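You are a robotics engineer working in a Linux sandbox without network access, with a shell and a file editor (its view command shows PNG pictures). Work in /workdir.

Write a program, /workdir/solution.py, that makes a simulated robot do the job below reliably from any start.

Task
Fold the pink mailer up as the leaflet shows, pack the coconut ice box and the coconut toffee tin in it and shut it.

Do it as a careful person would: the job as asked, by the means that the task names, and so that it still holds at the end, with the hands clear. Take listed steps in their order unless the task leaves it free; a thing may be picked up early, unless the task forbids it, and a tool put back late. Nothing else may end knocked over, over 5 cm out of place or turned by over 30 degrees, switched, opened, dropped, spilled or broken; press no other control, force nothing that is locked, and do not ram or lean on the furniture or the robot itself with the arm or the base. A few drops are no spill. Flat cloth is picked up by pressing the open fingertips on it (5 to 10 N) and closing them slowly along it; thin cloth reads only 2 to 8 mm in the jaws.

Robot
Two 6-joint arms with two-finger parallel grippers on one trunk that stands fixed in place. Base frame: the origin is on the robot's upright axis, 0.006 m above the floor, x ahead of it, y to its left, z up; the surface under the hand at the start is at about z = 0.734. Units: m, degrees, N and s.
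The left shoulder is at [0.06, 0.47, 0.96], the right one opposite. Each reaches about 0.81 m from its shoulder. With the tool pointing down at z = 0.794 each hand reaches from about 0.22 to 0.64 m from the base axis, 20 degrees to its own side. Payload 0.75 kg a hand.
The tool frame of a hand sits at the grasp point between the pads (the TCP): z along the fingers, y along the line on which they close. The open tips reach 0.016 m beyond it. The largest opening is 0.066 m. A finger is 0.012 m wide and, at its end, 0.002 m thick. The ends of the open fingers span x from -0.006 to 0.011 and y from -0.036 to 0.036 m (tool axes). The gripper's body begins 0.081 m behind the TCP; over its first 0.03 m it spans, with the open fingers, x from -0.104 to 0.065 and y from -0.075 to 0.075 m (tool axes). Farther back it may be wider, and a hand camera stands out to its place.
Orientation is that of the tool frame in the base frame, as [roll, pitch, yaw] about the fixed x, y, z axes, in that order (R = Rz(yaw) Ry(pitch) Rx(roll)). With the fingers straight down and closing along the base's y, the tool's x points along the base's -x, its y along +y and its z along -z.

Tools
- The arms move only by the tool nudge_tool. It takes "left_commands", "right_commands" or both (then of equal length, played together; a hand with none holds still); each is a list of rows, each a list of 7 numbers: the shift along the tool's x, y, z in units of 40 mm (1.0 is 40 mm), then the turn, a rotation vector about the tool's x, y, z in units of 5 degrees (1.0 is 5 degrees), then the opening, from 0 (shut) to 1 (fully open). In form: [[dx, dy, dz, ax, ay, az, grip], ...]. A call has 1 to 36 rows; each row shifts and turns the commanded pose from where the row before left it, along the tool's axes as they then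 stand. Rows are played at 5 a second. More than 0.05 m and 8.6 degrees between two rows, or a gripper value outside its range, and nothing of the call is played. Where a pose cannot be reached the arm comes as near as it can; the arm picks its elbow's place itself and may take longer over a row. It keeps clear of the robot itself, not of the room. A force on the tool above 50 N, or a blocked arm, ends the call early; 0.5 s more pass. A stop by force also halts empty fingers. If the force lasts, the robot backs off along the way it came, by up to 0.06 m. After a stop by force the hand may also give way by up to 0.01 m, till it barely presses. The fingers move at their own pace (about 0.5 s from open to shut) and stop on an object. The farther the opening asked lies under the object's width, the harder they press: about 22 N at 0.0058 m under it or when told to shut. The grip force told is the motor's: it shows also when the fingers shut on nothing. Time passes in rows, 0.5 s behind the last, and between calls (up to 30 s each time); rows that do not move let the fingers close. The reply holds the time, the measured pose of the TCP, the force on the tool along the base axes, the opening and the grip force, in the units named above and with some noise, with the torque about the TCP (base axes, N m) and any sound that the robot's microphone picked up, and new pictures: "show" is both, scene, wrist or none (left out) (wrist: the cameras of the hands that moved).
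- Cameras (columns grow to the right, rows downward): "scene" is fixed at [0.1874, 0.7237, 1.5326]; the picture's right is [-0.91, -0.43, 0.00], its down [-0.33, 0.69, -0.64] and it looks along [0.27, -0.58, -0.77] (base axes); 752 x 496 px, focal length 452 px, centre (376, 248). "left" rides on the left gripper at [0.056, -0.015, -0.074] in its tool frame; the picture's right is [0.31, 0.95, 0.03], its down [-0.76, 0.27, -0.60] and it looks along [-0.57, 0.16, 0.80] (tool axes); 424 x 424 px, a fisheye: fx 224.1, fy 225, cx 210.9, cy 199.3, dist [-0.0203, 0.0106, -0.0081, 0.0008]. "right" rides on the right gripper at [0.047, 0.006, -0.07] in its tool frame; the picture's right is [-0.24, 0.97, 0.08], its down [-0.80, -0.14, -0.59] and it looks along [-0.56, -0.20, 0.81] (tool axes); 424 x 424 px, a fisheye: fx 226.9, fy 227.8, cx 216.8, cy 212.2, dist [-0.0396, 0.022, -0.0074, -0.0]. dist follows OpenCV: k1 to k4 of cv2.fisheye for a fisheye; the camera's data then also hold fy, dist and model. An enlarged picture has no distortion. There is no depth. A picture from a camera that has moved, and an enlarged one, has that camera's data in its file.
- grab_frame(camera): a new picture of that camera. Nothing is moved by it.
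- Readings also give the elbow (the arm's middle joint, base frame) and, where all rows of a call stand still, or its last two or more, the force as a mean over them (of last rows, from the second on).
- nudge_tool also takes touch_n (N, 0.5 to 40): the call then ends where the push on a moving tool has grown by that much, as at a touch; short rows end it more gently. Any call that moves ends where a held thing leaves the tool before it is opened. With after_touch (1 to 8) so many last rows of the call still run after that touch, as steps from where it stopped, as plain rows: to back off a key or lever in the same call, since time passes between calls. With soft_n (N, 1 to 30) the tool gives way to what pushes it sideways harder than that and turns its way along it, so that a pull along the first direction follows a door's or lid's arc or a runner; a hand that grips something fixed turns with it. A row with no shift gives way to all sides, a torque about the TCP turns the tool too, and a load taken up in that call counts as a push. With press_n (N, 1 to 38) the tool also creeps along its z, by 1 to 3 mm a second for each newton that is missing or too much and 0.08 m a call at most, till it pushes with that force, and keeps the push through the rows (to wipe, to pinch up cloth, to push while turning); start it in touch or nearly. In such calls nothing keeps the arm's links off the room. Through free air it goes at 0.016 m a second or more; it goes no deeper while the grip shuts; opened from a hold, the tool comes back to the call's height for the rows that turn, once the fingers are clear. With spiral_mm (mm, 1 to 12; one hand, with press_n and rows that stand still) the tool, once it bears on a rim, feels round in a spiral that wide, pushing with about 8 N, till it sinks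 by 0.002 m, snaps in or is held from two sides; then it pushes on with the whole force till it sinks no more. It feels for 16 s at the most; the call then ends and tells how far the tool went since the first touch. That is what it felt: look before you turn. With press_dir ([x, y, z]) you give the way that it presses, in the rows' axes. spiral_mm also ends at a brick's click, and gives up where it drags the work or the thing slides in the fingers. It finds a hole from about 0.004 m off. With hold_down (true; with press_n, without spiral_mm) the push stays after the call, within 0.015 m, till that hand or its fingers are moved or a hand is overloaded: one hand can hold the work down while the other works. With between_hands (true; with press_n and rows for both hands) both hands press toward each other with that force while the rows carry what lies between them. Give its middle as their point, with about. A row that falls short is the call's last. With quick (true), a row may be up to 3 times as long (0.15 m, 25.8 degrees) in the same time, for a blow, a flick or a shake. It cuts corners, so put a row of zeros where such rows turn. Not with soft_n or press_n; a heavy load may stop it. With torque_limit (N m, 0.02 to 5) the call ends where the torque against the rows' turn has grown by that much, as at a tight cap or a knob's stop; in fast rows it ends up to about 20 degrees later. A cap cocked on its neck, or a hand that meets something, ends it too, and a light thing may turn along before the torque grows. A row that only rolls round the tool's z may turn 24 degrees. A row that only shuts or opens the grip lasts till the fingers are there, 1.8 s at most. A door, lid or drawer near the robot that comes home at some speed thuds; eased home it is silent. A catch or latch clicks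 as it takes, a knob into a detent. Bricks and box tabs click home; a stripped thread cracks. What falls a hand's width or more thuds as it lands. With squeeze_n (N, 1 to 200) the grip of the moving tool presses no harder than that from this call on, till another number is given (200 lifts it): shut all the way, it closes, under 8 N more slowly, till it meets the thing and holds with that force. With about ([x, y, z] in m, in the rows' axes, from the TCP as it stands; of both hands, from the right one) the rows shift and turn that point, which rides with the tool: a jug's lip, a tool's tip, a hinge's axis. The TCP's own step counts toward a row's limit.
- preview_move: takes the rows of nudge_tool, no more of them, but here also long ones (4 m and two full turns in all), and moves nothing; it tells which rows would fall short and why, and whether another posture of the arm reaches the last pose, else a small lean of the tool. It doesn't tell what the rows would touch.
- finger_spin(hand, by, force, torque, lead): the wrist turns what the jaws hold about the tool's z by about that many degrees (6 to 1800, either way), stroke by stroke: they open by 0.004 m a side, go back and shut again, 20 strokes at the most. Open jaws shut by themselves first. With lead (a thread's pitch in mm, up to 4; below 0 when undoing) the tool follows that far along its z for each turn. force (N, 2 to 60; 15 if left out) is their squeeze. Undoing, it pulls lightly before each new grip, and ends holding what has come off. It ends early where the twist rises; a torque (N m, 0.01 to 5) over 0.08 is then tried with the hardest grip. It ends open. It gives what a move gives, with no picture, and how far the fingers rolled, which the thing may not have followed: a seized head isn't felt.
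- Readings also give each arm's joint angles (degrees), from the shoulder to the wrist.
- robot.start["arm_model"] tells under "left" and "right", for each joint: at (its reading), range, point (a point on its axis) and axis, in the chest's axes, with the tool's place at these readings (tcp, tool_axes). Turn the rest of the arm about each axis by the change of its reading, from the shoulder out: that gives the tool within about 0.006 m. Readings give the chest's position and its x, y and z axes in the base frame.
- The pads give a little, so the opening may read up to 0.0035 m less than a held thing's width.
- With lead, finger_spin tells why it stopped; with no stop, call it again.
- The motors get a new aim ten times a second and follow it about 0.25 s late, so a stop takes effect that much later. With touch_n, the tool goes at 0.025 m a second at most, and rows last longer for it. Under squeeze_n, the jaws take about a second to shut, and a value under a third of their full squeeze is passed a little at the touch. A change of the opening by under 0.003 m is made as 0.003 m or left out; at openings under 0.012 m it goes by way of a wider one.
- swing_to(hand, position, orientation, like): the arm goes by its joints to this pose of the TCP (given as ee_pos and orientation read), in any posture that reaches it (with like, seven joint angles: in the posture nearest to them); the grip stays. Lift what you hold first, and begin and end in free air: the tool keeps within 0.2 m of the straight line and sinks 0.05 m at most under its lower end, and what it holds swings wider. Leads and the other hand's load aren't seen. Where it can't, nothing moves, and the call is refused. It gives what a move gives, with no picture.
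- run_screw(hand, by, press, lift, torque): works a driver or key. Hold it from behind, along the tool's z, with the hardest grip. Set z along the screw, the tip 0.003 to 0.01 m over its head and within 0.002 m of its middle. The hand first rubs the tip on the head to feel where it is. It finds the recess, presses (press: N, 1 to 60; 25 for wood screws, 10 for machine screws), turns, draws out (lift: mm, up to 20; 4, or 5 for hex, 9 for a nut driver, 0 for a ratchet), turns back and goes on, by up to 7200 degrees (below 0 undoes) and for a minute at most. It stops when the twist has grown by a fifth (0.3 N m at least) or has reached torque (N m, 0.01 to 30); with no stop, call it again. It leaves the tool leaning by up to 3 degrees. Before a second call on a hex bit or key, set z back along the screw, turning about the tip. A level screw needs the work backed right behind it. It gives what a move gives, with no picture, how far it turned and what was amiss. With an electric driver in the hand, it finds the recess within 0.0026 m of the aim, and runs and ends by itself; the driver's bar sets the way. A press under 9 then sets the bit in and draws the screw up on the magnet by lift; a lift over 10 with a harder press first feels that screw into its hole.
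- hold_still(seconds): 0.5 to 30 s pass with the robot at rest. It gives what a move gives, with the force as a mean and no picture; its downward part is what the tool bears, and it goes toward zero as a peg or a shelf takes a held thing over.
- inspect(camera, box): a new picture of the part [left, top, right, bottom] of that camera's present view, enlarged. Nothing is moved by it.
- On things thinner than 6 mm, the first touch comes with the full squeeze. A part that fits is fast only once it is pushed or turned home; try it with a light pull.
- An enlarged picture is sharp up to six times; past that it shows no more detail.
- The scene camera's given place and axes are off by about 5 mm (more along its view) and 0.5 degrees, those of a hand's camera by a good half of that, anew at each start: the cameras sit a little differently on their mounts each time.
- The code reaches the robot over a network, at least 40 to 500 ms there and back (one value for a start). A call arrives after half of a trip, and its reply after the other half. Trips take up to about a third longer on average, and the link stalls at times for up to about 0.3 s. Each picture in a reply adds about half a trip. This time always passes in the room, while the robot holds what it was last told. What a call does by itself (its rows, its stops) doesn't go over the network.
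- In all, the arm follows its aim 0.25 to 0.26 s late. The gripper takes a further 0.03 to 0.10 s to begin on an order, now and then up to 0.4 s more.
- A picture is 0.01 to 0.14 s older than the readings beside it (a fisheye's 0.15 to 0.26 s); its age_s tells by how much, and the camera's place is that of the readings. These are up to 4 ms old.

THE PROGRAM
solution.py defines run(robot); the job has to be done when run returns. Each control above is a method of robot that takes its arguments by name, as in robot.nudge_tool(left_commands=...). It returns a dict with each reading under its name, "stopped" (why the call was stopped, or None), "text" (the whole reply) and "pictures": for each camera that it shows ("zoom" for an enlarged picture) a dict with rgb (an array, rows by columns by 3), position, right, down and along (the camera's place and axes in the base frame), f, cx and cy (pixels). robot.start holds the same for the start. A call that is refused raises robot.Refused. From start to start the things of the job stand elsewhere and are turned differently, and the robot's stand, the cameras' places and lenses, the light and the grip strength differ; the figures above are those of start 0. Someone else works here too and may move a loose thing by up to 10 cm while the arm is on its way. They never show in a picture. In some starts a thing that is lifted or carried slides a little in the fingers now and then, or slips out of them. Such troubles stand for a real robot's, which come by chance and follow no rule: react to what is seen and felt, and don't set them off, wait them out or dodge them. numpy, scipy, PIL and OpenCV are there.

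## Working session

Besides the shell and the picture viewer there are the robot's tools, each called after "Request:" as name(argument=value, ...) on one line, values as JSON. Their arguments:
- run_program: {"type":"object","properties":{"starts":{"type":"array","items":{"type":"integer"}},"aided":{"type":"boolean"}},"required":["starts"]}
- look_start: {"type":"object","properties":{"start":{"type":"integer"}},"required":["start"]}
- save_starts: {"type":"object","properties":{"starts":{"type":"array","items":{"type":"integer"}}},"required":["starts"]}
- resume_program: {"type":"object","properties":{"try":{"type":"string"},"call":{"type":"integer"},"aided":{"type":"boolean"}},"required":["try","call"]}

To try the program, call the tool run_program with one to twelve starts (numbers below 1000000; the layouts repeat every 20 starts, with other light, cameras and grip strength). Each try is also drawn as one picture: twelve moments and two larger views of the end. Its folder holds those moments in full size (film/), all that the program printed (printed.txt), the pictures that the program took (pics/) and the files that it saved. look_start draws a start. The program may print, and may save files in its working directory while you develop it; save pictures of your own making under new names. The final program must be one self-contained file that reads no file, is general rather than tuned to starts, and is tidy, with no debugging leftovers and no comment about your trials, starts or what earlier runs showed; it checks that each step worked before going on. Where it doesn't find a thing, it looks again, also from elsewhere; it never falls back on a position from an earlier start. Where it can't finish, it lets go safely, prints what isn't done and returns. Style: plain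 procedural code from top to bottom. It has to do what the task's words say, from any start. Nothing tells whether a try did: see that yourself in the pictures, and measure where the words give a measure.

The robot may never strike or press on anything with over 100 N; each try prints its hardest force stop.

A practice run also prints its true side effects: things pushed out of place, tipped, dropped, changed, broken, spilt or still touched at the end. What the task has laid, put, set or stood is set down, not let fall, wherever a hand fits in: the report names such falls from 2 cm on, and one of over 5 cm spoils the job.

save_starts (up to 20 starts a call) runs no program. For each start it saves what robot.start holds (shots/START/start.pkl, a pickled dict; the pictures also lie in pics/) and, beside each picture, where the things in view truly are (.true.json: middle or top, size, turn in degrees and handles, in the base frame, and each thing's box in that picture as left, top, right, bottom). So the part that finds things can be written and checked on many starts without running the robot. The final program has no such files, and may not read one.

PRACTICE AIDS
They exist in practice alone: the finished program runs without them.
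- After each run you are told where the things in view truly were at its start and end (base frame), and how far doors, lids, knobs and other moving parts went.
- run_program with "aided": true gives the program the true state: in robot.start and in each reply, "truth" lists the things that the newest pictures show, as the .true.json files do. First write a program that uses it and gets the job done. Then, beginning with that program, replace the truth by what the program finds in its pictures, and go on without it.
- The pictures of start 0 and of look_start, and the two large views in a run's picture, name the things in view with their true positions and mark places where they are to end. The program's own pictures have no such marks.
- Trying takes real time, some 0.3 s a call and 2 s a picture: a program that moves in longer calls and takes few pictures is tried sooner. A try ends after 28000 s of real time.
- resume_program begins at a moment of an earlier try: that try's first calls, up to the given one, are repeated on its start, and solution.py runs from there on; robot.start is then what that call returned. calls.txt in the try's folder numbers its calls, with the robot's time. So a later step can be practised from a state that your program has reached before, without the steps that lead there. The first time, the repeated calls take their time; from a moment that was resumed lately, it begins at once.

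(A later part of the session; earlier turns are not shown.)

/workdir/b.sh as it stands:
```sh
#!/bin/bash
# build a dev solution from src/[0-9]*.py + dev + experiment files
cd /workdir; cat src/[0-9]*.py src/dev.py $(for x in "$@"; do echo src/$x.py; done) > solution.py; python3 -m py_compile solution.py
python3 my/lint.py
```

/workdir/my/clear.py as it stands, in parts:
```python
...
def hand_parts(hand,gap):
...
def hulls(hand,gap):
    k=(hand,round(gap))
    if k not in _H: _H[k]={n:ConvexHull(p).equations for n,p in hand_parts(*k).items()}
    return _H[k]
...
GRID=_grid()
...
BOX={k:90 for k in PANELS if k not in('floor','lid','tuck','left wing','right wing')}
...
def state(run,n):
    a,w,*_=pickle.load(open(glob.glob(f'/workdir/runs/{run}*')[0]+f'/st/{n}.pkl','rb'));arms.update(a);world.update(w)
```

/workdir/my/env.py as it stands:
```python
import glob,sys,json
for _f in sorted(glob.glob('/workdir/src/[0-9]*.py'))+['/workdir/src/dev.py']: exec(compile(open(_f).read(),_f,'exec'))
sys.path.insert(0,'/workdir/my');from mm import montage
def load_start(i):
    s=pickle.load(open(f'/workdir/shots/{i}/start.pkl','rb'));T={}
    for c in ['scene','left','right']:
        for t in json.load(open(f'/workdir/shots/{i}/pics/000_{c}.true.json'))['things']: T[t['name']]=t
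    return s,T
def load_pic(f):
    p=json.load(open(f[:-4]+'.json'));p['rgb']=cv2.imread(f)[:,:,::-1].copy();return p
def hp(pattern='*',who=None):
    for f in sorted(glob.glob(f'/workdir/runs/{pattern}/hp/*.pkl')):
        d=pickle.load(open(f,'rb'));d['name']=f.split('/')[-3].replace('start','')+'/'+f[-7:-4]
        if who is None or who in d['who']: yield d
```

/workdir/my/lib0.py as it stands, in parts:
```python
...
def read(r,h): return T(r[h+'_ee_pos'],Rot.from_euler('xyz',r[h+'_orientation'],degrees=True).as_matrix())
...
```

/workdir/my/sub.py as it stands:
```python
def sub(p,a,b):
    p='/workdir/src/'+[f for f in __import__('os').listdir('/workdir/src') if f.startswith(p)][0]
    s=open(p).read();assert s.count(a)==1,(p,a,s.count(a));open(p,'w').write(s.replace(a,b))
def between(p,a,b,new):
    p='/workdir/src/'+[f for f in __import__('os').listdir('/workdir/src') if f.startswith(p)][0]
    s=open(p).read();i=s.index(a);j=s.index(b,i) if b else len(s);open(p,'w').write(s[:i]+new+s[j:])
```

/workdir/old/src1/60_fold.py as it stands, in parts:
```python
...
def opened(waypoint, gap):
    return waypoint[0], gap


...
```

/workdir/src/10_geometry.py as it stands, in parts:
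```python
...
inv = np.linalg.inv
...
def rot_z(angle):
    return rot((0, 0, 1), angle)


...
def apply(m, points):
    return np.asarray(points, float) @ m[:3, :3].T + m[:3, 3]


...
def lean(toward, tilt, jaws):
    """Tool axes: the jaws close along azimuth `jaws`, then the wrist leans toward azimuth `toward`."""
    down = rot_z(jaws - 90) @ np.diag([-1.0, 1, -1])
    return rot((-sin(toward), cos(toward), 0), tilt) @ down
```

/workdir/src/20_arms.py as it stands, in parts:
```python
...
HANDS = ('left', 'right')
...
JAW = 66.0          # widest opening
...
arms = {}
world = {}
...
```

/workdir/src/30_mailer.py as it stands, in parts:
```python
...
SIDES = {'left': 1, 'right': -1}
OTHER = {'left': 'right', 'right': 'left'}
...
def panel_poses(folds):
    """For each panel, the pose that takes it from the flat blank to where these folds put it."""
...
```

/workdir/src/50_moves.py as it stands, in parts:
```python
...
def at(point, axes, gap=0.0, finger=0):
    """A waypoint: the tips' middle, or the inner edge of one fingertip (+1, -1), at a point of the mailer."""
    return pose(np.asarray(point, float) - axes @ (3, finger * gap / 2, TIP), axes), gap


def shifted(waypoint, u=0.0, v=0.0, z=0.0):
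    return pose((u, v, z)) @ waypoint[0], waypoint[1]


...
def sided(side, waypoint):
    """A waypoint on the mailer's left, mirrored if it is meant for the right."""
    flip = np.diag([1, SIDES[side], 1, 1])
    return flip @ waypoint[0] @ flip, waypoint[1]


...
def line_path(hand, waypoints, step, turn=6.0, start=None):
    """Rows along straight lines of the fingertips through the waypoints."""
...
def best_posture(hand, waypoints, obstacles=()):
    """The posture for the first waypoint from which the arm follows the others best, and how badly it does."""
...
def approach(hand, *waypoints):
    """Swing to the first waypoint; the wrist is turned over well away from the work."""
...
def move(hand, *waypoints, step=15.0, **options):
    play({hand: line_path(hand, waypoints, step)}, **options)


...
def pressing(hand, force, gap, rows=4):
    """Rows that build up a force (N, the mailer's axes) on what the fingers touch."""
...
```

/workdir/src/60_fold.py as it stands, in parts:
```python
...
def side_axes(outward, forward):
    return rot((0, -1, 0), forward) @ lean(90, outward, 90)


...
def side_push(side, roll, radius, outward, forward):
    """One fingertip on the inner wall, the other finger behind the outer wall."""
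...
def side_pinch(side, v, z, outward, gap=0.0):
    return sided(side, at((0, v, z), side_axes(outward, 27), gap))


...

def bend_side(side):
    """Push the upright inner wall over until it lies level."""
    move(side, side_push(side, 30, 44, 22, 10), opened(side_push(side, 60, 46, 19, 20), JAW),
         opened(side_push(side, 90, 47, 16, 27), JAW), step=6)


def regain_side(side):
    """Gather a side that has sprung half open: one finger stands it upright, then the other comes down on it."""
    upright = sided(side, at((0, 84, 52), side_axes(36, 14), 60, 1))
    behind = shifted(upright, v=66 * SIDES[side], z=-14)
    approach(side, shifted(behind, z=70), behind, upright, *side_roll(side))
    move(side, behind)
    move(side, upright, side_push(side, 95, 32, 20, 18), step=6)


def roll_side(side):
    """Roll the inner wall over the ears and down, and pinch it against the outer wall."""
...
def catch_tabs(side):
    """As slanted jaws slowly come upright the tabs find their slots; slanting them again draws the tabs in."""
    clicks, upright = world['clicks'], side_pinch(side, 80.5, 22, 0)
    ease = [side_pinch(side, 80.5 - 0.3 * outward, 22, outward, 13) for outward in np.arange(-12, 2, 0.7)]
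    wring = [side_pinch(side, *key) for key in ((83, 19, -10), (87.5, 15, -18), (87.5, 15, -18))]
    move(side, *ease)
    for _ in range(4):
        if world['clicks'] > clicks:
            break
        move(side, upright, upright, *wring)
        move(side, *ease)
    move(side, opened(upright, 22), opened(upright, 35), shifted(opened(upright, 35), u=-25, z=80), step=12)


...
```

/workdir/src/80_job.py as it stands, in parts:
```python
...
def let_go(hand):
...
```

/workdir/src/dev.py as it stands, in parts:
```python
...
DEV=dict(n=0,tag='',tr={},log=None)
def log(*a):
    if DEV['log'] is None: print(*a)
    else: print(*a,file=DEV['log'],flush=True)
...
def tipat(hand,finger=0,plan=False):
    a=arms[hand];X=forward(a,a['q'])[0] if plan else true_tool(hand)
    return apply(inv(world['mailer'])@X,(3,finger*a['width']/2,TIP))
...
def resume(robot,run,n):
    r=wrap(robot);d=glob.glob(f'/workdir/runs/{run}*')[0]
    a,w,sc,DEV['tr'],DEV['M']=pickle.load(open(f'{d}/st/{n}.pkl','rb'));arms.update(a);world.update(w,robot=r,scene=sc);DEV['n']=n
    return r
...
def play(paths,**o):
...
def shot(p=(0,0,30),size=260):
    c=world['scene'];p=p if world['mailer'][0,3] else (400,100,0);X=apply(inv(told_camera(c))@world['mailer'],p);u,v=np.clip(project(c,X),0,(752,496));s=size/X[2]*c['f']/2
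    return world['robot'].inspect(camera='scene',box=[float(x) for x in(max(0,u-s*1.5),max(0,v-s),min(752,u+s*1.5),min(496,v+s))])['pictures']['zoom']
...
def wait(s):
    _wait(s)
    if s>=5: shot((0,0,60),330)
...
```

```bash
cd /workdir && ./T 68 298 500 064 | grep -vE 'go_and_open|front_wall|raise_side' | cut -c1-110
```

```text
299 bend_side r [4 -58 61] e[1 3 2] F[1 1 4] w65.8
  T300 @386,66,5 front=89 back=83 LFE=95 LBE=91 RFE=94 RBE=91 RO=90 RT=75 RI=13
301 roll_side r [-2 -71 16] e[2 -1 3] F[-4 -11 5] w36.4
  T302  RT=91 RI=66
303 roll_side r [0 -82 19] e[0 0 2] F[1 3 -2] w12.5
  T304  RFE=90 RT=70 RI=110
305 catch_tabs r [0 -80 22] e[1 0 -1] F[3 5 -3] w12.1
  T306 @384,65,4
307 catch_tabs r [0 -88 15] e[2 1 7] F[-9 -20 9] w19.2
! 309 ['stopped in row 5 (right hand): the held thing left the tool; the commanded pose is now the measured on
310 catch_tabs l [-58 34 45] e[1 2 -2] F[-2 3 -1] w2.2
313 catch_tabs r [0 -80 22] e[1 0 -1] F[4 5 -2] w14.3
315 catch_tabs r [0 -88 15] e[3 1 9] F[-10 -19 10] w18.1
  T316 @385,65,4 tilt2
! 317 ['stopped in row 3 (right hand): the held thing left the tool; the commanded pose is now the measured on
318 catch_tabs l [-58 34 45] e[0 0 -1] F[0 2 0] w2.2
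  T319 @384,63,3 tilt1
321 catch_tabs r [0 -80 22] e[2 -2 -1] F[4 5 -2] w11.3
  T322  RI=107
323 catch_tabs r [0 -88 15] e[3 1 10] F[-9 -19 11] w17.2
  T324 @388,64,3 tilt3 LO=3 RT=76 RI=104
! 325 ['stopped in row 4 (right hand): the held thing left the tool; the commanded pose is now the measured on
326 catch_tabs l [-58 34 45] e[1 -1 0] F[-1 2 -1] w2.2
  T327 @386,61,3 tilt3
329 catch_tabs r [0 -80 22] e[1 -2 -1] F[4 6 -3] w13.0
  T330 @386,63,4 tilt2
331 catch_tabs r [0 -88 15] e[2 2 11] F[-10 -18 11] w15.8
  T332 @390,64,2 tilt4
! 333 ['stopped in row 4 (right hand): the held thing left the tool; the commanded pose is now the measured on
334 catch_tabs l [-58 34 45] e[2 0 0] F[0 2 -1] w2.2
  T335 @386,63,3 tilt2
337 catch_tabs r [0 -80 22] e[1 -1 -1] F[4 6 -3] w12.2
339 catch_tabs r [-25 -80 102] e[-1 -1 -1] F[5 6 -2] w35.0
STEP 10 at 340 fold the right walls
STEP 11 at 344 press the right walls home
345 seat_side r [0 -78 77] e[0 -2 2] F[-4 -6 0] w0.0
346 seat_side r [0 -78 67] e[1 0 3] F[0 1 3] w0.0
! 347 ['heard: click, click']
347 seat_side r [-13 -98 26] e[12 18 39] F[2 6 22] w0.0
348 seat_side r [-30 -178 127] e[1 1 -1] F[4 4 -1] w0.0
  T352 @384,65,3 tilt1 back=88 RT=90 RI=90
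STEP 12 at 352 fold the left walls
368 bend_side l [4 58 61] e[2 -2 2] F[0 -1 3] w66.0
  T369 @385,61,2 LO=90 LT=76 LI=12
370 roll_side l [-2 71 16] e[1 -2 1] F[-2 4 2] w38.2
  T371 @384,63,3 LT=99 LI=58
372 roll_side l [0 82 17] e[1 -4 3] F[-2 3 0] w11.6
  T373 @386,62,3 LFE=90 LT=69 LI=111
374 catch_tabs l [0 80 22] e[1 -2 1] F[3 -5 -2] w13.0
  T375 @383,65,4 tilt1 LI=108
376 catch_tabs l [0 88 15] e[0 -4 6] F[-7 16 10] w17.8
  T377  LT=76 LI=105
! 378 ['stopped in row 4 (left hand): the held thing left the tool; the commanded pose is now the measured one
379 catch_tabs r [-56 -38 45] e[-1 1 0] F[-3 -3 -1] w2.3
  T380  LI=102
382 catch_tabs l [0 80 22] e[2 -1 2] F[3 -4 -3] w11.5
  T383  LT=80
! 384 ['heard: click, click']
384 catch_tabs l [0 88 15] e[1 -5 8] F[-7 16 12] w16.6
  T385 @384,65,6 tilt2
! 386 ['stopped in row 4 (left hand): the held thing left the tool; the commanded pose is now the measured one
387 catch_tabs r [-56 -38 45] e[-2 1 1] F[-3 -3 0] w2.3
  T388 @382,66,4 tilt2
390 catch_tabs l [0 80 22] e[1 -1 2] F[2 -6 -3] w11.9
  T391  LI=99
392 catch_tabs l [-25 80 102] e[-2 -1 -1] F[1 -3 -3] w35.2
STEP 13 at 397 press the left walls home
398 seat_side l [0 78 77] e[0 1 0] F[-2 4 1] w0.0
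399 seat_side l [0 78 67] e[1 1 3] F[1 -2 2] w0.0
400 seat_side l [-11 96 40] e[11 -16 27] F[3 -7 21] w0.0
401 seat_side l [-30 178 127] e[2 -3 1] F[3 -4 -2] w0.0
  T405 @383,64,3 tilt1 LT=88 LI=91
```

```bash
cd /workdir && grep -E '^      T 3([0-3]|7[3-9]|8)' runs/064_start68/log.txt | sed -E 's/\(\[.*\], //; s/(lid|[LR][FB]E|RW)=-?[0-9]+ ?//g; s/^ +//'
```

```text
T 300 5.0, 0) front=89 back=83 RO=90 RT=75 RI=13 
T 302 5.0, 0) front=89 back=84 LT=1 RO=90 RT=91 RI=66 
T 304 4.0, 0) front=89 back=84 LT=1 RO=90 RT=70 RI=110 
T 306 4.0, 0) front=89 back=84 LO=0 LT=1 RO=90 RT=70 RI=108 
T 308 4.0, 1) front=89 back=84 LO=1 LT=1 RO=90 RT=70 RI=110 
T 311 3.0, 0) front=89 back=84 LO=1 LT=1 RO=90 RT=71 RI=109 
T 314 4.0, 0) front=89 back=84 LO=1 LT=1 RO=90 RT=69 RI=109 
T 316 4.0, 2) front=90 back=84 LO=2 LT=1 RO=90 RT=71 RI=110 
T 319 3.0, 1) front=90 back=84 LO=1 LT=1 RO=90 RT=72 RI=108 
T 322 4.0, 1) front=89 back=84 LO=1 LT=1 RO=90 RT=72 RI=107 
T 324 3.0, 3) front=89 back=84 LO=3 LT=1 RO=90 RT=76 RI=104 
T 327 3.0, 3) front=89 back=84 LO=3 LT=1 RO=90 RT=76 RI=104 
T 330 4.0, 2) front=89 back=84 LO=2 LT=1 RO=90 RT=76 RI=103 
T 332 2.0, 4) front=89 back=84 LO=4 LT=1 RO=90 RT=78 RI=102 
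T 335 3.0, 2) front=89 back=84 LO=2 LT=1 RO=90 RT=78 RI=102 
T 338 4.0, 2) front=89 back=84 LO=2 LT=1 RO=90 RT=78 RI=102 
T 373 3.0, 0) front=90 back=88 LO=90 LT=69 LI=111 RO=90 RT=90 RI=90
T 375 4.0, 1) front=90 back=88 LO=90 LT=70 LI=108 RO=90 RT=90 RI=90
T 377 4.0, 1) front=90 back=88 LO=90 LT=76 LI=105 RO=90 RT=90 RI=90
T 380 4.0, 1) front=90 back=88 LO=90 LT=78 LI=102 RO=90 RT=90 RI=90
T 383 3.0, 1) front=90 back=88 LO=90 LT=80 LI=100 RO=90 RT=90 RI=90
T 385 6.0, 2) front=90 back=89 LO=90 LT=81 LI=100 RO=90 RT=90 RI=90
T 388 4.0, 2) front=90 back=89 LO=90 LT=81 LI=100 RO=90 RT=90 RI=90
```

```bash
cd /workdir; python3 - <<'EOF'
exec(open('/workdir/my/sub.py').read())
s=open('src/60_fold.py').read()
a=s.index("def bend_side(side):");b=s.index("def regain_side(side):")
s=s[:a]+'''def bend_side(side):
    """Push the upright inner wall over close to its crease, so that the narrow top folds first, and fully."""
    keys = ((60, 24, 19, 20), (90, 22, 16, 27), (118, 22, 14, 28))
    move(side, side_push(side, 10, 28, 24, 6), side_push(side, 30, 26, 22, 10),
         *[opened(side_push(side, *key), JAW) for key in keys], step=5)
    wait(4)


'''+s[b:]
open('src/60_fold.py','w').write(s)
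sub('60',"ease = [side_pinch(side, 80.5 - 0.3 * outward, 22, outward, 13) for outward in np.arange(-12, 2, 0.7)]","ease = [side_pinch(side, 80.5 + 0.3 * slant, 12 + slant, -slant, 13) for slant in np.linspace(10, 0, 34)]")
EOF
cat > src/x1.py <<'EOF'
def main(robot):
    resume(robot,'054_start68',298);s='right'
    bend_side(s);shot();world['folds'].update({'right outer':90,'right top':85,'right inner':95});roll_side(s);catch_tabs(s)
EOF
./b.sh x1
```

```text
(no output)
```

Request:
resume_program(try="054_start68", call=298, aided=true)

```text
start 68: the program ran to its end; ended at 604 s after 36 calls; force stops 0; side effects: gift front is still touched; picture: runs/065_start68/film.png
truly, at the start (base frame, m): pink mailer middle [0.352, 0.136, 0.734], turned -121.0 degrees; coconut ice box middle [0.358, -0.223, 0.747], turned 90.0 degrees; pink mailer inside top [0.355, 0.134, 0.736], turned -121.0 degrees; coconut toffee tin middle [0.429, -0.244, 0.746], turned 128.0 degrees; pink mailer front wall middle [0.277, 0.182, 0.734], turned to 0.0 degrees (shut 90.0, open 0.0); pink mailer right outer wall middle [0.292, 0.038, 0.734], turned to -0.0 degrees (shut 90.0, open 0.0); pink mailer right front ear middle [0.223, 0.092, 0.734], turned to -0.0 degrees (shut 90.0, open 0.0); pink mailer back wall middle [0.427, 0.09, 0.734], turned to -0.0 degrees (shut 90.0, open 0.0); pink mailer right wall top middle [0.274, 0.008, 0.734], turned to 0.0 degrees (shut 90.0, open 0.0); pink mailer left outer wall middle [0.412, 0.234, 0.734], turned to -0.0 degrees (shut 90.0, open 0.0); pink mailer right back ear middle [0.371, 0.001, 0.734], turned to 0.0 degrees (shut 90.0, open 0.0); pink mailer left front ear middle [0.333, 0.271, 0.734], turned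 to -0.0 degrees (shut 90.0, open 0.0); pink mailer left back ear middle [0.481, 0.181, 0.734], turned to 0.0 degrees (shut 90.0, open 0.0); pink mailer right inner wall middle [0.256, -0.021, 0.734], turned to 0.0 degrees (shut 90.0, open 0.0); pink mailer left wall top middle [0.43, 0.264, 0.734], turned to 0.0 degrees (shut 90.0, open 0.0); pink mailer lid middle [0.501, 0.045, 0.734], turned to -0.0 degrees (shut 90.0, open 0.0)
truly, at the end (base frame, m): pink mailer middle [0.388, 0.063, 0.741], turned -87.0 degrees; coconut ice box middle [0.358, -0.223, 0.747], turned 90.0 degrees; pink mailer inside top [0.392, 0.063, 0.743], turned -87.0 degrees; coconut toffee tin middle [0.429, -0.244, 0.746], turned 128.0 degrees; pink mailer left front ear middle [0.352, 0.139, 0.77], turned to 94.6 degrees (shut 90.0, open 0.0); pink mailer front wall middle [0.331, 0.06, 0.772], turned to 89.6 degrees (shut 90.0, open 0.0); pink mailer right wall top middle [0.392, -0.016, 0.807], turned to 80.6 degrees (shut 90.0, open 0.0); pink mailer right front ear middle [0.36, -0.018, 0.773], turned to 89.5 degrees (shut 90.0, open 0.0); pink mailer right inner wall middle [0.392, -0.013, 0.776], turned to 98.7 degrees (shut 90.0, open 0.0); pink mailer right outer wall middle [0.392, -0.02, 0.775], turned to 89.6 degrees (shut 90.0, open 0.0); pink mailer right lid wing middle [0.452, -0.027, 0.862], turned to 1.4 degrees (shut 90.0, open 0.0); pink mailer left back ear middle [0.416, 0.145, 0.77], turned to 90.8 degrees (shut 90.0, open 0.0); pink mailer right back ear middle [0.425, -0.015, 0.774], turned to 89.5 degrees (shut 90.0, open 0.0); pink mailer left outer wall middle [0.382, 0.177, 0.739], turned to 0.6 degrees (shut 90.0, open 0.0); pink mailer lid middle [0.447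, 0.069, 0.859], turned to 0.4 degrees (shut 90.0, open 0.0); pink mailer back wall middle [0.445, 0.066, 0.773], turned to 88.1 degrees (shut 90.0, open 0.0)
truly, parts that move: pink mailer front wall turns from 90 (shut) to 0 (open) degrees: 0 at the start, 0 to 90 on the way, 89.6 at the end; pink mailer right outer wall turns from 90 (shut) to 0 (open) degrees: -0 at the start, -0 to 90.5 on the way, 89.6 at the end; pink mailer right front ear turns from 90 (shut) to 0 (open) degrees: -0 at the start, -0 to 94.3 on the way, 89.5 at the end; pink mailer back wall turns from 90 (shut) to 0 (open) degrees: -0 at the start, -0 to 88.1 on the way, 88.1 at the end; pink mailer right wall top turns from 90 (shut) to 0 (open) degrees: 0 at the start, 0 to 93.9 on the way, 80.6 at the end; pink mailer left outer wall turns from 90 (shut) to 0 (open) degrees: -0 at the start, -0 to 7.2 on the way, 0.6 at the end; pink mailer right back ear turns from 90 (shut) to 0 (open) degrees: 0 at the start, 0 to 92.2 on the way, 89.5 at the end; pink mailer left front ear turns from 90 (shut) to 0 (open) degrees: -0 at the start, -0 to 94.7 on the way, 94.6 at the end
```

```bash
cd /workdir && ./L | sed -E 's/\(\[0.*\], //; s/lid=1//' | cut -c1-100
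```

```text
runs/065_start68
299 546s bend_side r [ 1.8 -71.4 52.4] err [0.5 1.9 3.7] F [-3 -4 4] w66.0 
 T 300 5.0, 0) front=89 back=83  RFE=94 RO=89 RT=86 RI=12 
 T 302 5.0, 0) front=89 back=84  RFE=94 RO=89 RT=88 RI=11 
303 554s roll_side r [ -1.6 -71.4 16. ] err [ 1.9 -0.5 3.6] F [-4 -8 4] w36.6 
 T 304 5.0, 0) front=89 back=85 RFE=94 RBE=92 RO=90 RT=94 RI=62 
305 556s roll_side r [ -0. -82. 19.6] err [ 0.5 -0.1 3.1] F [-2 -4 1] w12.2 
 T 306 5.0, 0) front=89 back=85 RO=90 RT=70 RI=110 
307 564s catch_tabs r [ -0. -80.5 12. ] err [ 2.1 -0.5 0.7] F [ 4 7 -3] w13.2 
 T 308 4.0, 0) front=89 back=85 RO=90 RT=70 RI=108 
309 566s catch_tabs r [ -0. -87.5 15. ] err [ 3.4 -2.7 7.2] F [-13 -25 10] w18.5 
 T 310 4.0, 4) front=90 back=85 RO=90 RT=70 RI=110 
 ! 311 ['stopped in row 4 (right hand): the held thing left the tool; the commanded pose is now the 
312 569s catch_tabs l [-57.8 34.1 45. ] err [ 0. -0.5 -0.9] F [-1 2 0] w2.2 
 T 313 3.0, 2) front=90 back=85 RO=90 RT=76 RI=103 
315 576s catch_tabs r [ -0. -80.5 12. ] err [ 2.4 -2. -0.6] F [ 4 6 -3] w12.7 
 T 316 4.0, 2) front=89 back=85 RO=90 RT=76 RI=103 
317 579s catch_tabs r [ -0. -87.5 15. ] err [ 4.7 -1.6 11.7] F [-14 -28 13] w14.6 
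 T 318 3.0, 7) front=90 back=85 RO=90 RT=78 RI=102 
 ! 319 ['stopped in row 3 (right hand): the held thing left the tool; the commanded pose is now the 
320 581s catch_tabs l [-57.8 34.1 45. ] err [ 1.1 -1.5 1.8] F [0 2 0] w1.8 
 T 321 2.0, 5) front=90 back=85 RO=90 RT=77 RI=102 
323 589s catch_tabs r [ -0. -80.5 12. ] err [ 2.7 -2.8 0.8] F [ 2 2 -2] w13.4 
 T 324 4.0, 3) front=88 back=85 RO=90 RT=77 RI=102 
 ! 325 ['heard: click, click']
325 591s catch_tabs r [ -0. -87.5 15. ] err [ 5. -0.2 10. ] F [-11 -23 11] w14.2 
 T 326 2.0, 6) front=90 back=84 RO=90 RT=79 RI=101 
 ! 327 ['stopped in row 3 (right hand): the held thing left the tool; the commanded pose is now the 
328 593s catch_tabs l [-57.8 34.1 45. ] err [ 4.1 -0.7 2.3] F [ 0 3 -2] w1.8 
 T 329 3.0, 5) front=90 back=88 RO=90 RT=79 RI=100 
331 602s catch_tabs r [ -0. -80.5 12. ] err [ 2.4 -1.9 1.9] F [ 4 6 -2] w13.0 
 T 332 4.0, 1) front=90 back=88 RO=90 RT=81 RI=99 
333 604s catch_tabs r [-25. -80.5 102. ] err [ 1. -0.5 -0.8] F [ 4 6 -2] w34.6 
 T 334 3.0, 1) front=90 back=88 RO=90 RT=81 RI=99 
```

```bash
cd /workdir; cat > src/x1.py <<'EOF'
def main(robot):
    resume(robot,'054_start68',304);s='right';DEV['quiet']=1
    def sh(t): shot((0,-70,50),220);log('>>',t,[round(DEV['tr']['right '+k],1) for k in('outer','top','inner')],round(arms[s]['width'],1),round(tipat(s)[2]),round(world['reply']['right_contact_force'][2]),round(world['reply']['right_gripper_force']))
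    def mv(t,*w,**k): move(s,*w,**k);sh(t)
    def P(a,z,gap=13): return side_pinch(s,80.5+a*.3,z,-a,gap)
    mv('up',P(9,21),P(3,28),P(3,28))
    for _ in range(2):
      A=np.arange(3.5,18.1,.5)
      for j in range(0,len(A),5): mv(f'in {A[j:j+5][-1]:.1f}',*[P(a,31-a) for a in A[j:j+5]])
      A=A[::-1]
      for j in range(0,len(A),5): mv(f'out {A[j:j+5][-1]:.1f}',*[P(a,13) for a in A[j:j+5]])
      if DEV['tr']['right top']>73: break
      mv('up',P(3,28),P(3,28))
EOF
./b.sh x1
```

```text
(no output)
```

Request:
resume_program(try="054_start68", call=304, aided=true)

```text
start 68: the program ran to its end; ended at 609 s after 61 calls; force stops 0; side effects: gift front is still touched; gift right side is still touched; gift right inner is still touched; picture: runs/066_start68/film.png
truly, at the start (base frame, m): pink mailer middle [0.352, 0.136, 0.734], turned -121.0 degrees; coconut ice box middle [0.358, -0.223, 0.747], turned 90.0 degrees; pink mailer inside top [0.355, 0.134, 0.736], turned -121.0 degrees; coconut toffee tin middle [0.429, -0.244, 0.746], turned 128.0 degrees; pink mailer front wall middle [0.277, 0.182, 0.734], turned to 0.0 degrees (shut 90.0, open 0.0); pink mailer right outer wall middle [0.292, 0.038, 0.734], turned to -0.0 degrees (shut 90.0, open 0.0); pink mailer right front ear middle [0.223, 0.092, 0.734], turned to -0.0 degrees (shut 90.0, open 0.0); pink mailer back wall middle [0.427, 0.09, 0.734], turned to -0.0 degrees (shut 90.0, open 0.0); pink mailer right wall top middle [0.274, 0.008, 0.734], turned to 0.0 degrees (shut 90.0, open 0.0); pink mailer left outer wall middle [0.412, 0.234, 0.734], turned to -0.0 degrees (shut 90.0, open 0.0); pink mailer right back ear middle [0.371, 0.001, 0.734], turned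 to 0.0 degrees (shut 90.0, open 0.0); pink mailer left front ear middle [0.333, 0.271, 0.734], turned to -0.0 degrees (shut 90.0, open 0.0); pink mailer left back ear middle [0.481, 0.181, 0.734], turned to 0.0 degrees (shut 90.0, open 0.0); pink mailer right inner wall middle [0.256, -0.021, 0.734], turned to 0.0 degrees (shut 90.0, open 0.0); pink mailer left wall top middle [0.43, 0.264, 0.734], turned to 0.0 degrees (shut 90.0, open 0.0); pink mailer lid middle [0.501, 0.045, 0.734], turned to -0.0 degrees (shut 90.0, open 0.0)
truly, at the end (base frame, m): pink mailer middle [0.384, 0.062, 0.736], turned -87.0 degrees; coconut ice box middle [0.358, -0.223, 0.747], turned 90.0 degrees; pink mailer inside top [0.388, 0.062, 0.738], turned -87.0 degrees; coconut toffee tin middle [0.429, -0.244, 0.746], turned 128.0 degrees; pink mailer right inner wall middle [0.388, -0.012, 0.773], turned to 105.5 degrees (shut 90.0, open 0.0); pink mailer right outer wall middle [0.389, -0.021, 0.77], turned to 89.6 degrees (shut 90.0, open 0.0); pink mailer right wall top middle [0.389, -0.017, 0.802], turned to 70.0 degrees (shut 90.0, open 0.0); pink mailer right back ear middle [0.424, -0.015, 0.771], turned to 89.5 degrees (shut 90.0, open 0.0); pink mailer left front ear middle [0.347, 0.138, 0.765], turned to 94.7 degrees (shut 90.0, open 0.0); pink mailer front wall middle [0.327, 0.059, 0.768], turned to 89.5 degrees (shut 90.0, open 0.0); pink mailer back wall middle [0.444, 0.066, 0.768], turned to 83.4 degrees (shut 90.0, open 0.0); pink mailer left back ear middle [0.414, 0.144, 0.767], turned to 90.8 degrees (shut 90.0, open 0.0); pink mailer left outer wall middle [0.377, 0.177, 0.735], turned to 1.3 degrees (shut 90.0, open 0.0); pink mailer right lid wing middle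 [0.459, -0.027, 0.856], turned to 1.4 degrees (shut 90.0, open 0.0); pink mailer left wall top middle [0.375, 0.211, 0.735], turned to 0.9 degrees (shut 90.0, open 0.0); pink mailer lid middle [0.454, 0.069, 0.853], turned to 0.6 degrees (shut 90.0, open 0.0)
truly, parts that move: pink mailer front wall turns from 90 (shut) to 0 (open) degrees: 0 at the start, 0 to 90.6 on the way, 89.5 at the end; pink mailer right outer wall turns from 90 (shut) to 0 (open) degrees: -0 at the start, -0 to 90.5 on the way, 89.6 at the end; pink mailer right front ear turns from 90 (shut) to 0 (open) degrees: -0 at the start, -0 to -0 on the way, -0 at the end; pink mailer back wall turns from 90 (shut) to 0 (open) degrees: -0 at the start, -0 to 84.2 on the way, 83.4 at the end; pink mailer right wall top turns from 90 (shut) to 0 (open) degrees: 0 at the start, 0 to 71.4 on the way, 70 at the end; pink mailer left outer wall turns from 90 (shut) to 0 (open) degrees: -0 at the start, -0 to 1.4 on the way, 1.3 at the end; pink mailer right back ear turns from 90 (shut) to 0 (open) degrees: 0 at the start, 0 to 90.9 on the way, 89.5 at the end; pink mailer left front ear turns from 90 (shut) to 0 (open) degrees: -0 at the start, -0 to 94.7 on the way, 94.7 at the end
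```

```bash
cd /workdir && ./L | grep -E '>>|!|ABORT' | cut -c1-80
```

```text
>> up [89.7, 69.6, 107.4] 13.1 28 -3 0
>> in 5.5 [89.7, 69.6, 107.3] 13.2 26 2 1
>> in 8.0 [90.3, 68.8, 108.6] 12.8 24 1 1
>> in 10.5 [90.4, 68.7, 108.8] 14.0 24 4 5
>> in 13.0 [90.4, 69.6, 110.4] 14.5 24 5 8
>> in 15.5 [90.4, 70.0, 110.0] 16.8 23 10 19
>> in 18.0 [90.4, 70.4, 109.7] 18.7 23 10 33
>> out 16.0 [90.4, 70.2, 109.8] 17.0 23 4 18
>> out 13.5 [90.4, 70.2, 109.8] 15.1 23 4 12
>> out 11.0 [90.4, 71.3, 108.7] 13.3 21 1 4
 ! 325 ['stopped in row 1 (right hand): the held thing left the tool; the comman
>> out 8.5 [89.8, 69.5, 108.4] 13.1 17 -2 2
>> out 6.0 [89.8, 69.5, 108.1] 13.0 13 -2 0
>> out 3.5 [89.8, 69.5, 107.6] 13.0 13 -2 0
>> up [89.7, 69.5, 106.6] 13.0 25 -4 1
>> in 5.5 [89.7, 69.6, 106.4] 13.1 27 1 1
>> in 8.0 [89.8, 69.5, 106.5] 13.4 26 2 3
>> in 10.5 [90.4, 68.6, 108.9] 14.5 25 4 7
>> in 13.0 [90.4, 69.5, 110.5] 14.5 24 5 8
>> in 15.5 [90.4, 69.8, 110.2] 16.2 23 7 16
>> in 18.0 [90.4, 70.2, 109.8] 18.2 22 6 24
>> out 16.0 [90.4, 69.9, 110.1] 16.7 22 2 18
>> out 13.5 [90.4, 70.0, 110.0] 14.6 21 2 8
 ! 352 ['stopped in row 5 (right hand): the held thing left the tool; the comman
>> out 11.0 [90.4, 71.1, 109.0] 10.4 23 4 33
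>> out 8.5 [90.4, 68.6, 107.3] 14.0 18 0 3
>> out 6.0 [90.2, 68.8, 107.4] 13.6 16 0 2
>> out 3.5 [89.8, 69.4, 107.0] 13.3 14 0 1
 ! 362 ['stopped in row 2 (right hand): the held thing left the tool; the comman
>> up [89.6, 70.0, 105.5] 13.2 27 -3 2
```

```bash
cd /workdir; cat > my/t11.py <<'EOF'
exec(open('/workdir/my/env.py').read());exec(open('/workdir/my/clear.py').read())
state('054_start68',300)
F=dict(BOX,back=88)
PP=panel_poses(F);PTS={n:apply(PP[n],g) for n,g in GRID.items()}
def dense(hand,gap):
    return np.vstack([[a+(b-a)*t for a,b in itertools.combinations(p,2) for t in (0,.33,.67,1)][::(3 if len(p)>16 else 1)] for p in hand_parts(hand,gap).values()])
D={h:dense(h,33) for h in HANDS};D0={h:dense(h,0) for h in HANDS}
def dist(hand,wp,pts):
    p=apply(inv(wp[0]),pts);return min((p@e[:,:3].T+e[:,3]).max(1).min() for e in hulls(hand,wp[1]).values())
OB={s:np.vstack([v for n,v in PTS.items() if n!='floor' and not (n.startswith(s) and 'wing' not in n)])[::2] for s in SIDES}
def A(s,f=14): return sided(s,at((0,85,35),side_axes(55,f),33,1))
for f in (0,14,24,34): print(f,[(round(dist(s,A(s,f),OB[s])),round(best_posture(s,[A(s,f)])[1],1),best_posture(s,[A(s,f)])[0].round()) for s in SIDES])
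def B(s,az,tilt,roll,u):
    return [sided(s,at((u,v,z),lean(az,tilt,az+roll))) for v,z in((40,30),(58,18),(75,18))]
R=[]
for az in (-90,-105,-120,-135):
  for tilt in (30,36,42,48):
    for roll in range(-180,180,20):
        x=(az,tilt,roll,0);sc=[]
        for s in SIDES:
            o=OTHER[s];W=B(s,*x)
            sc+=[min(dist(o,w,OB[s]) for w in W),dist(o,W[-1],apply(A(s)[0],D[s]))]
            if min(sc)<-3: break
        R.append((min(sc),x,np.round(sc)))
R.sort(key=lambda r:-r[0])
for r in R[:14]: print(r[1],r[2],[round(best_posture(OTHER[s],B(s,*r[1]))[1],1) for s in SIDES],[best_posture(OTHER[s],B(s,*r[1]))[0][3:].round() for s in SIDES])
EOF
time OMP_NUM_THREADS=1 python3 my/t11.py
```

```text
0 [(18, np.float64(0.0), array([ 26.,  34., 121., 100.,  46., -59.])), (18, np.float64(0.0), array([ 39.,  45.,  94.,  88.,  42., -37.]))]
14 [(23, np.float64(0.0), array([ 29.,  32., 127., 119.,  44., -85.])), (23, np.float64(0.0), array([ 42.,  42., 101., 105.,  36., -63.]))]
24 [(26, np.float64(0.0), array([  32.,   33.,  131.,  133.,   46., -104.])), (26, np.float64(0.0), array([ 44.,  41., 106., 122.,  35., -86.]))]
34 [(16, np.float64(0.0), array([  34.,   34.,  134.,  145.,   51., -121.])), (16, np.float64(0.0), array([ 46.,  42., 109., -42., -37.,  72.]))]
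(-105, 42, -80, 0) [2. 3. 2. 3.] [np.float64(0.0), np.float64(2.7)] [array([ 43.,  23., -69.]), array([  94.,   15., -121.])]
(-105, 36, -80, 0) [ 0. -1.  0. -1.] [np.float64(0.0), np.float64(1.0)] [array([ 27.,  30., -53.]), array([ 56.,  15., -83.])]
(-105, 36, -60, 0) [-0. -2.  0. -2.] [np.float64(0.0), np.float64(1.1)] [array([ 27.,  30., -73.]), array([  56.,   15., -103.])]
(-90, 36, -40, 0) [-1. -3.] [np.float64(1.9), np.float64(0.0)] [array([  35.,   42., -113.]), array([  56.,   27., -138.])]
(-105, 48, -80, 0) [-3.  8.] [np.float64(0.0), np.float64(0.0)] [array([ 69.,  19., -95.]), array([ 121.,   20., -149.])]
(-120, 42, 60, 0) [-3. -3.] [np.float64(3.9), np.float64(13.3)] [array([-165.,  -12.,   12.]), array([162.,   6.,  46.])]
(-135, 42, -120, 0) [-1. -3.] [np.float64(0.0), np.float64(4.4)] [array([-34.,  17.,  73.]), array([-103.,   12.,  146.])]
(-105, 42, -60, 0) [-3.  2.] [np.float64(0.0), np.float64(2.8)] [array([ 43.,  23., -89.]), array([  94.,   15., -142.])]
(-105, 36, 20, 0) [-1. -3.] [np.float64(0.0), np.float64(2.3)] [array([  28.,   29., -153.]), array([ 60.,  15., 173.])]
(-120, 42, 80, 0) [-4.  0.] [np.float64(3.9), np.float64(13.2)] [array([ 16.,  12., 171.]), array([161.,   6.,  26.])]
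(-105, 36, -100, 0) [-2. -4.] [np.float64(0.0), np.float64(0.9)] [array([ 27.,  31., -33.]), array([ 56.,  15., -63.])]
(-120, 36, -80, 0) [-4. -1.] [np.float64(0.0), np.float64(10.0)] [array([  7.,  24., -20.]), array([ 15.,   6., -27.])]
(-90, 36, 0, 0) [-4. -3.] [np.float64(1.4), np.float64(0.0)] [array([  35.,   41., -153.]), array([-123.,  -27.,    1.])]
(-120, 36, -60, 0) [-0. -4.] [np.float64(0.0), np.float64(10.1)] [array([  6.,  24., -40.]), array([ 14.,   6., -47.])]
real	0m2.818s
user	0m2.443s
sys	0m0.362s
```

```bash
cd /workdir && python3 - <<'EOF'
s=open('my/t11.py').read()
s=s[:s.index('def A(s')]+'''
def A(s,u,f): return sided(s,at((u,85,35),side_axes(55,f),33,1))
print([(u,f,round(dist('left',A('left',u,f),OB['left']))) for u in(0,15,25,-25) for f in (0,14)])
def B(s,out,fwd,roll,u):
    return [sided(s,at((u,v,z),side_axes(-o,fwd)@rot_z(roll))) for v,z,o in((46,34,out-8),(60,24,out-4),(75,22,out))]
R=[]
for out in (24,28,32,36,42):
  for fwd in (10,16,22,28):
    for roll in range(-100,101,20):
      for u in (-12,0,12):
        x=(out,fwd,roll,u);sc=[]
        for s in SIDES:
            o=OTHER[s];W=B(s,*x)
            sc+=[min(dist(o,w,OB[s]) for w in W)]
            if min(sc)<0: break
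        else:
          for a in ((0,0),(20,0),(20,14),(-25,14)):
            c=sc+[dist(OTHER[s],B(s,*x)[-1],apply(A(s,*a)[0],D[s])) for s in SIDES]+[dist('right',B('left',*x)[-1],PTS['left inner'][PTS['left inner'][:,2]>55])+4]
            R.append((min(c),x,a,np.round(c)))
R.sort(key=lambda r:-r[0])
for r in R[:14]: print(r[1],r[2],r[3],[float(round(best_posture(OTHER[s],B(s,*r[1]))[1],1)) for s in SIDES],[best_posture(OTHER[s],B(s,*r[1]))[0][3:].round().tolist() for s in SIDES])
'''
open('my/t11.py','w').write(s)
EOF
time OMP_NUM_THREADS=1 python3 my/t11.py
```

```text
[(0, 0, 18), (0, 14, 23), (15, 0, 7), (15, 14, 21), (25, 0, 1), (25, 14, 16), (-25, 0, 21), (-25, 14, 13)]
(32, 16, -100, 0) (20, 0) [7. 7. 8. 8. 7.] [0.0, 4.5] [[1.0, 40.0, -48.0], [-0.0, 20.0, -45.0]]
(32, 10, -100, -12) (20, 0) [ 6.  6. 14. 14.  7.] [0.0, 0.0] [[8.0, 45.0, -51.0], [12.0, 24.0, -54.0]]
(32, 10, -100, -12) (20, 14) [6. 6. 5. 5. 7.] [0.0, 0.0] [[8.0, 45.0, -51.0], [12.0, 24.0, -54.0]]
(28, 16, -100, 0) (20, 0) [8. 8. 7. 7. 5.] [0.0, 0.0] [[-3.0, 46.0, -44.0], [-7.0, 25.0, -38.0]]
(28, 10, -100, -12) (20, 0) [ 8.  8. 12. 12.  5.] [0.0, 0.0] [[4.0, 52.0, -47.0], [4.0, 30.0, -47.0]]
(36, 10, -100, -12) (20, 0) [ 5.  5. 15. 15.  9.] [0.0, 1.2] [[13.0, 39.0, -56.0], [23.0, 20.0, -66.0]]
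(36, 10, -100, -12) (20, 14) [5. 5. 6. 6. 9.] [0.0, 1.2] [[13.0, 39.0, -56.0], [23.0, 20.0, -66.0]]
(36, 16, -100, 0) (20, 0) [4. 4. 9. 9. 9.] [0.0, 6.9] [[7.0, 33.0, -53.0], [11.0, 14.0, -57.0]]
(28, 10, -100, -12) (20, 14) [8. 8. 4. 4. 5.] [0.0, 0.0] [[4.0, 52.0, -47.0], [4.0, 30.0, -47.0]]
(32, 16, -80, 0) (20, 0) [5. 5. 4. 4. 8.] [0.0, 4.3] [[1.0, 40.0, -28.0], [-0.0, 20.0, -25.0]]
(36, 16, -80, 0) (20, 0) [ 4.  4.  6.  6. 11.] [0.0, 6.8] [[7.0, 34.0, -33.0], [11.0, 14.0, -37.0]]
(36, 16, -100, 0) (-25, 14) [4. 4. 4. 4. 9.] [0.0, 6.9] [[7.0, 33.0, -53.0], [11.0, 14.0, -57.0]]
(24, 28, 0, 0) (20, 0) [ 5.  5. 14. 14.  4.] [0.0, 0.0] [[-23.0, 42.0, 71.0], [-41.0, 26.0, 94.0]]
(24, 28, 0, 0) (20, 14) [5. 5. 5. 5. 4.] [0.0, 0.0] [[-23.0, 42.0, 71.0], [-41.0, 26.0, 94.0]]
real	0m5.204s
user	0m4.076s
sys	0m1.104s
```

```bash
cd /workdir && ./T 68 322 330 054 | head; cat > src/x2.py <<'EOF'
def cradle(side, gap=33.0, z=0.0):
    """One fingertip backs the outer wall; the other finger lies across the wall's top."""
    return sided(side, at((20, 85, 35 + z), side_axes(55, 5), gap, 1))


def regain_side(side):
    other, s = OTHER[side], SIDES[side]
    behind = shifted(cradle(side, JAW), v=55 * s, z=-14)
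    approach(side, shifted(behind, v=30 * s, z=70), behind, cradle(side))
    move(side, behind)
    move(side, cradle(side, JAW), cradle(side, z=6), cradle(side), step=6)
    play({side: pressing(side, (0, 0, -10), 33)})
    let_go(other)
    push = [sided(side, at((0, v, z), side_axes(-inward, 28)))
            for v, z, inward in ((25, 110, 12), (38, 48, 14), (46, 34, 17), (60, 24, 21), (75, 22, 26))]
    approach(other, *push)
    move(other, *push[1:4], step=6)
    play({side: line_path(side, [cradle(side, z=5)], 8), other: line_path(other, push[4:], 3)})
    play({side: pressing(side, (0, -12 * s, 0), 33), other: pressing(other, (0, 12 * s, 0), 0)})
    play({side: pressing(side, (0, -10 * s, -26), 33, 6)})
    play({side: line_path(side, [cradle(side, z=5)], 8), other: line_path(other, push[4:], 8)})
    move(other, *push[3::-1])
    move(side, cradle(side, JAW), shifted(behind, z=70))
def main(robot):
    resume(robot,'054_start68',325);s='right'
    regain_side(s);shot()
EOF
./b.sh x2; ls runs/054_start68/st/32*
```

```text
  T322 @382,62,2 tilt1 RBE=87 RO=52 RT=49 RI=66
324 go_and_open r [-60 -135 180] e[1 0 1] F[3 4 -1] w66.0
runs/054_start68/st/32.pkl
runs/054_start68/st/320.pkl
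runs/054_start68/st/321.pkl
runs/054_start68/st/322.pkl
runs/054_start68/st/323.pkl
runs/054_start68/st/324.pkl
runs/054_start68/st/325.pkl
runs/054_start68/st/326.pkl
runs/054_start68/st/327.pkl
runs/054_start68/st/328.pkl
runs/054_start68/st/329.pkl
```

Request:
resume_program(try="054_start68", call=325, aided=true)

```text
start 68: the program ran to its end; ended at 613 s after 25 calls; force stops 0; side effects: gift flap is still touched; picture: runs/067_start68/film.png
truly, at the start (base frame, m): pink mailer middle [0.352, 0.136, 0.734], turned -121.0 degrees; coconut ice box middle [0.358, -0.223, 0.747], turned 90.0 degrees; pink mailer inside top [0.355, 0.134, 0.736], turned -121.0 degrees; coconut toffee tin middle [0.429, -0.244, 0.746], turned 128.0 degrees; pink mailer front wall middle [0.277, 0.182, 0.734], turned to 0.0 degrees (shut 90.0, open 0.0); pink mailer right outer wall middle [0.292, 0.038, 0.734], turned to -0.0 degrees (shut 90.0, open 0.0); pink mailer right front ear middle [0.223, 0.092, 0.734], turned to -0.0 degrees (shut 90.0, open 0.0); pink mailer back wall middle [0.427, 0.09, 0.734], turned to -0.0 degrees (shut 90.0, open 0.0); pink mailer right wall top middle [0.274, 0.008, 0.734], turned to 0.0 degrees (shut 90.0, open 0.0); pink mailer left outer wall middle [0.412, 0.234, 0.734], turned to -0.0 degrees (shut 90.0, open 0.0); pink mailer right back ear middle [0.371, 0.001, 0.734], turned to 0.0 degrees (shut 90.0, open 0.0); pink mailer left front ear middle [0.333, 0.271, 0.734], turned to -0.0 degrees (shut 90.0, open 0.0); pink mailer left back ear middle [0.481, 0.181, 0.734], turned to 0.0 degrees (shut 90.0, open 0.0); pink mailer right inner wall middle [0.256, -0.021, 0.734], turned to 0.0 degrees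 (shut 90.0, open 0.0); pink mailer left wall top middle [0.43, 0.264, 0.734], turned to 0.0 degrees (shut 90.0, open 0.0); pink mailer lid middle [0.501, 0.045, 0.734], turned to -0.0 degrees (shut 90.0, open 0.0)
truly, at the end (base frame, m): pink mailer middle [0.334, 0.036, 0.738], turned -39.0 degrees; coconut ice box middle [0.358, -0.223, 0.747], turned 90.0 degrees; pink mailer inside top [0.337, 0.04, 0.739], turned -39.0 degrees; pink mailer lid middle [0.386, 0.099, 0.85], turned to -1.7 degrees (shut 90.0, open 0.0); pink mailer right lid wing middle [0.459, 0.038, 0.85], turned to 1.3 degrees (shut 90.0, open 0.0); pink mailer right wall top middle [0.399, -0.011, 0.802], turned to 69.8 degrees (shut 90.0, open 0.0); pink mailer tuck flap middle [0.398, 0.114, 0.93], turned to -0.0 degrees (shut 90.0, open 0.0); pink mailer back wall middle [0.374, 0.085, 0.765], turned to 82.4 degrees (shut 90.0, open 0.0); pink mailer right back ear middle [0.42, 0.015, 0.769], turned to 89.5 degrees (shut 90.0, open 0.0); pink mailer right inner wall middle [0.395, -0.01, 0.772], turned to 109.2 degrees (shut 90.0, open 0.0); pink mailer right outer wall middle [0.4, -0.015, 0.77], turned to 89.9 degrees (shut 90.0, open 0.0); pink mailer right front ear middle [0.377, -0.038, 0.771], turned to 89.5 degrees (shut 90.0, open 0.0); pink mailer front wall middle [0.299, -0.007, 0.773], turned to 87.6 degrees (shut 90.0, open 0.0); pink mailer left lid wing middle [0.312, 0.16, 0.85], turned to 0.2 degrees (shut 90.0, open 0.0); pink mailer left back ear middle [0.297, 0.116, 0.769], turned to 90.8 degrees (shut 90.0, open 0.0); pink mailer left front ear middle [0.255, 0.062, 0.771], turned to 94.6 degrees (shut 90.0, open 0.0)
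truly, parts that move: pink mailer front wall turns from 90 (shut) to 0 (open) degrees: 0 at the start, 0 to 91.2 on the way, 87.6 at the end; pink mailer right outer wall turns from 90 (shut) to 0 (open) degrees: -0 at the start, -0 to 90.4 on the way, 89.9 at the end; pink mailer right front ear turns from 90 (shut) to 0 (open) degrees: -0 at the start, -0 to 91.2 on the way, 89.5 at the end; pink mailer back wall turns from 90 (shut) to 0 (open) degrees: -0 at the start, -0 to 84.9 on the way, 82.4 at the end; pink mailer right wall top turns from 90 (shut) to 0 (open) degrees: 0 at the start, 0 to 72.4 on the way, 69.8 at the end; pink mailer left outer wall turns from 90 (shut) to 0 (open) degrees: -0 at the start, -0 to 1.7 on the way, 0.8 at the end; pink mailer right back ear turns from 90 (shut) to 0 (open) degrees: 0 at the start, 0 to 90.4 on the way, 89.5 at the end; pink mailer left front ear turns from 90 (shut) to 0 (open) degrees: -0 at the start, -0 to 94.7 on the way, 94.6 at the end
```

```bash
cd /workdir && ./L | sed -E 's/lid=1//' | cut -c1-110; d=$(ls runs | tail -1); ./P $d 326 380 4 380
```

```text
runs/067_start68
327 585s regain_side r [ 17.6 -121.1 47.9] err [ 0.7 -0.7 -0.1] F [-4 -3 3] w66.0 
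 T 328 ([0.383, 0.062, 0.736], 3.0, 1) front=90 back=84 RFE=89 RBE=87 RO=52 RT=49 RI=66 
329 588s regain_side r [ 18.8 -75.5 48.5] err [ 1.4 -1.4 1.5] F [-4 -4 3] w33.5 
 T 330 ([0.385, 0.065, 0.735], 5.0, 1) front=89 back=84 lid=0 RO=88 RT=55 RI=69 
331 590s regain_side r [ 13.8 -81.9 34.3] err [3.5 2.6 9. ] F [1 3 7] w34.7 
 T 332 ([0.385, 0.065, 0.735], 4.0, 0) front=89 back=84 lid=0 RBE=88 RO=84 RT=32 RI=99 
 ! 333 ['stopped in row 8 (right hand): the held thing left the tool; the commanded pose is now the measured o
334 594s release_front_wall l [-56.5 143. 122.9] err [-0.7 0.4 0.5] F [ 1 -2 -2] w65.9 
336 600s regain_side l [ -0. -60. 24.] err [ 0.7 1.6 -0.6] F [-2 5 3] w0.0 
 T 337 ([0.38, 0.063, 0.741], 7.0, 5) front=88 back=85 RBE=89 RO=88 RT=58 RI=97 
338 602s regain_side r [ 18.8 -75.5 53.5] err [ 4. 0.7 10.2] F [-1 -4 -3] w33.1 
338 602s regain_side l [ -0. -75. 22.] err [4.2 2.6 1. ] F [-1 6 3] w0.0 
 T 339 ([0.378, 0.064, 0.734], 13.0, 0) front=88 back=84 RBE=89 RO=89 RT=72 RI=101 
340 604s regain_side r [ 12.7 -61.4 69.1] err [12.2 -8.2 8.1] F [ 1 -11 -3] w33.7 
340 604s regain_side l [ -4.2 -86.7 33. ] err [ 6.4 10.9 -5.3] F [ 0 14 0] w0.0 
 T 341 ([0.376, 0.064, 0.738], 15.0, 3) front=88 back=84 RO=90 RT=70 RI=110 
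342 606s regain_side r [ 0.5 -71.3 39.3] err [14.2 -2.2 15.3] F [ 5 -3 3] w33.1 
 T 343 ([0.33, 0.031, 0.738], 49.0, 4) front=88 back=82 lid=-1 RO=90 RT=70 RI=110 
344 608s regain_side r [ 18.8 -75.5 53.5] err [ 2.8 3. 13.6] F [-1 0 -3] w32.8 
344 608s regain_side l [ 0. -75. 22.] err [-0.5 -2. 1.8] F [ 0 -1 1] w0.0 
 T 345 ([0.333, 0.031, 0.746], 50.0, 12) front=88 back=82 lid=-2 RO=90 RT=70 RI=109 
346 610s regain_side l [ 0. -25. 110.] err [-0.2 -0.6 0.2] F [-1 1 -3] w0.0 
 T 347 ([0.334, 0.036, 0.738], 51.0, 4) front=88 back=82 lid=-2 RO=90 RT=70 RI=109 
348 613s regain_side r [ 17.6 -121.1 117.9] err [ 3.4 1.7 12.7] F [ 5 3 -3] w66.0 
[328, 330, 332, 337, 339, 341, 343, 345, 347, 349, 350]
```

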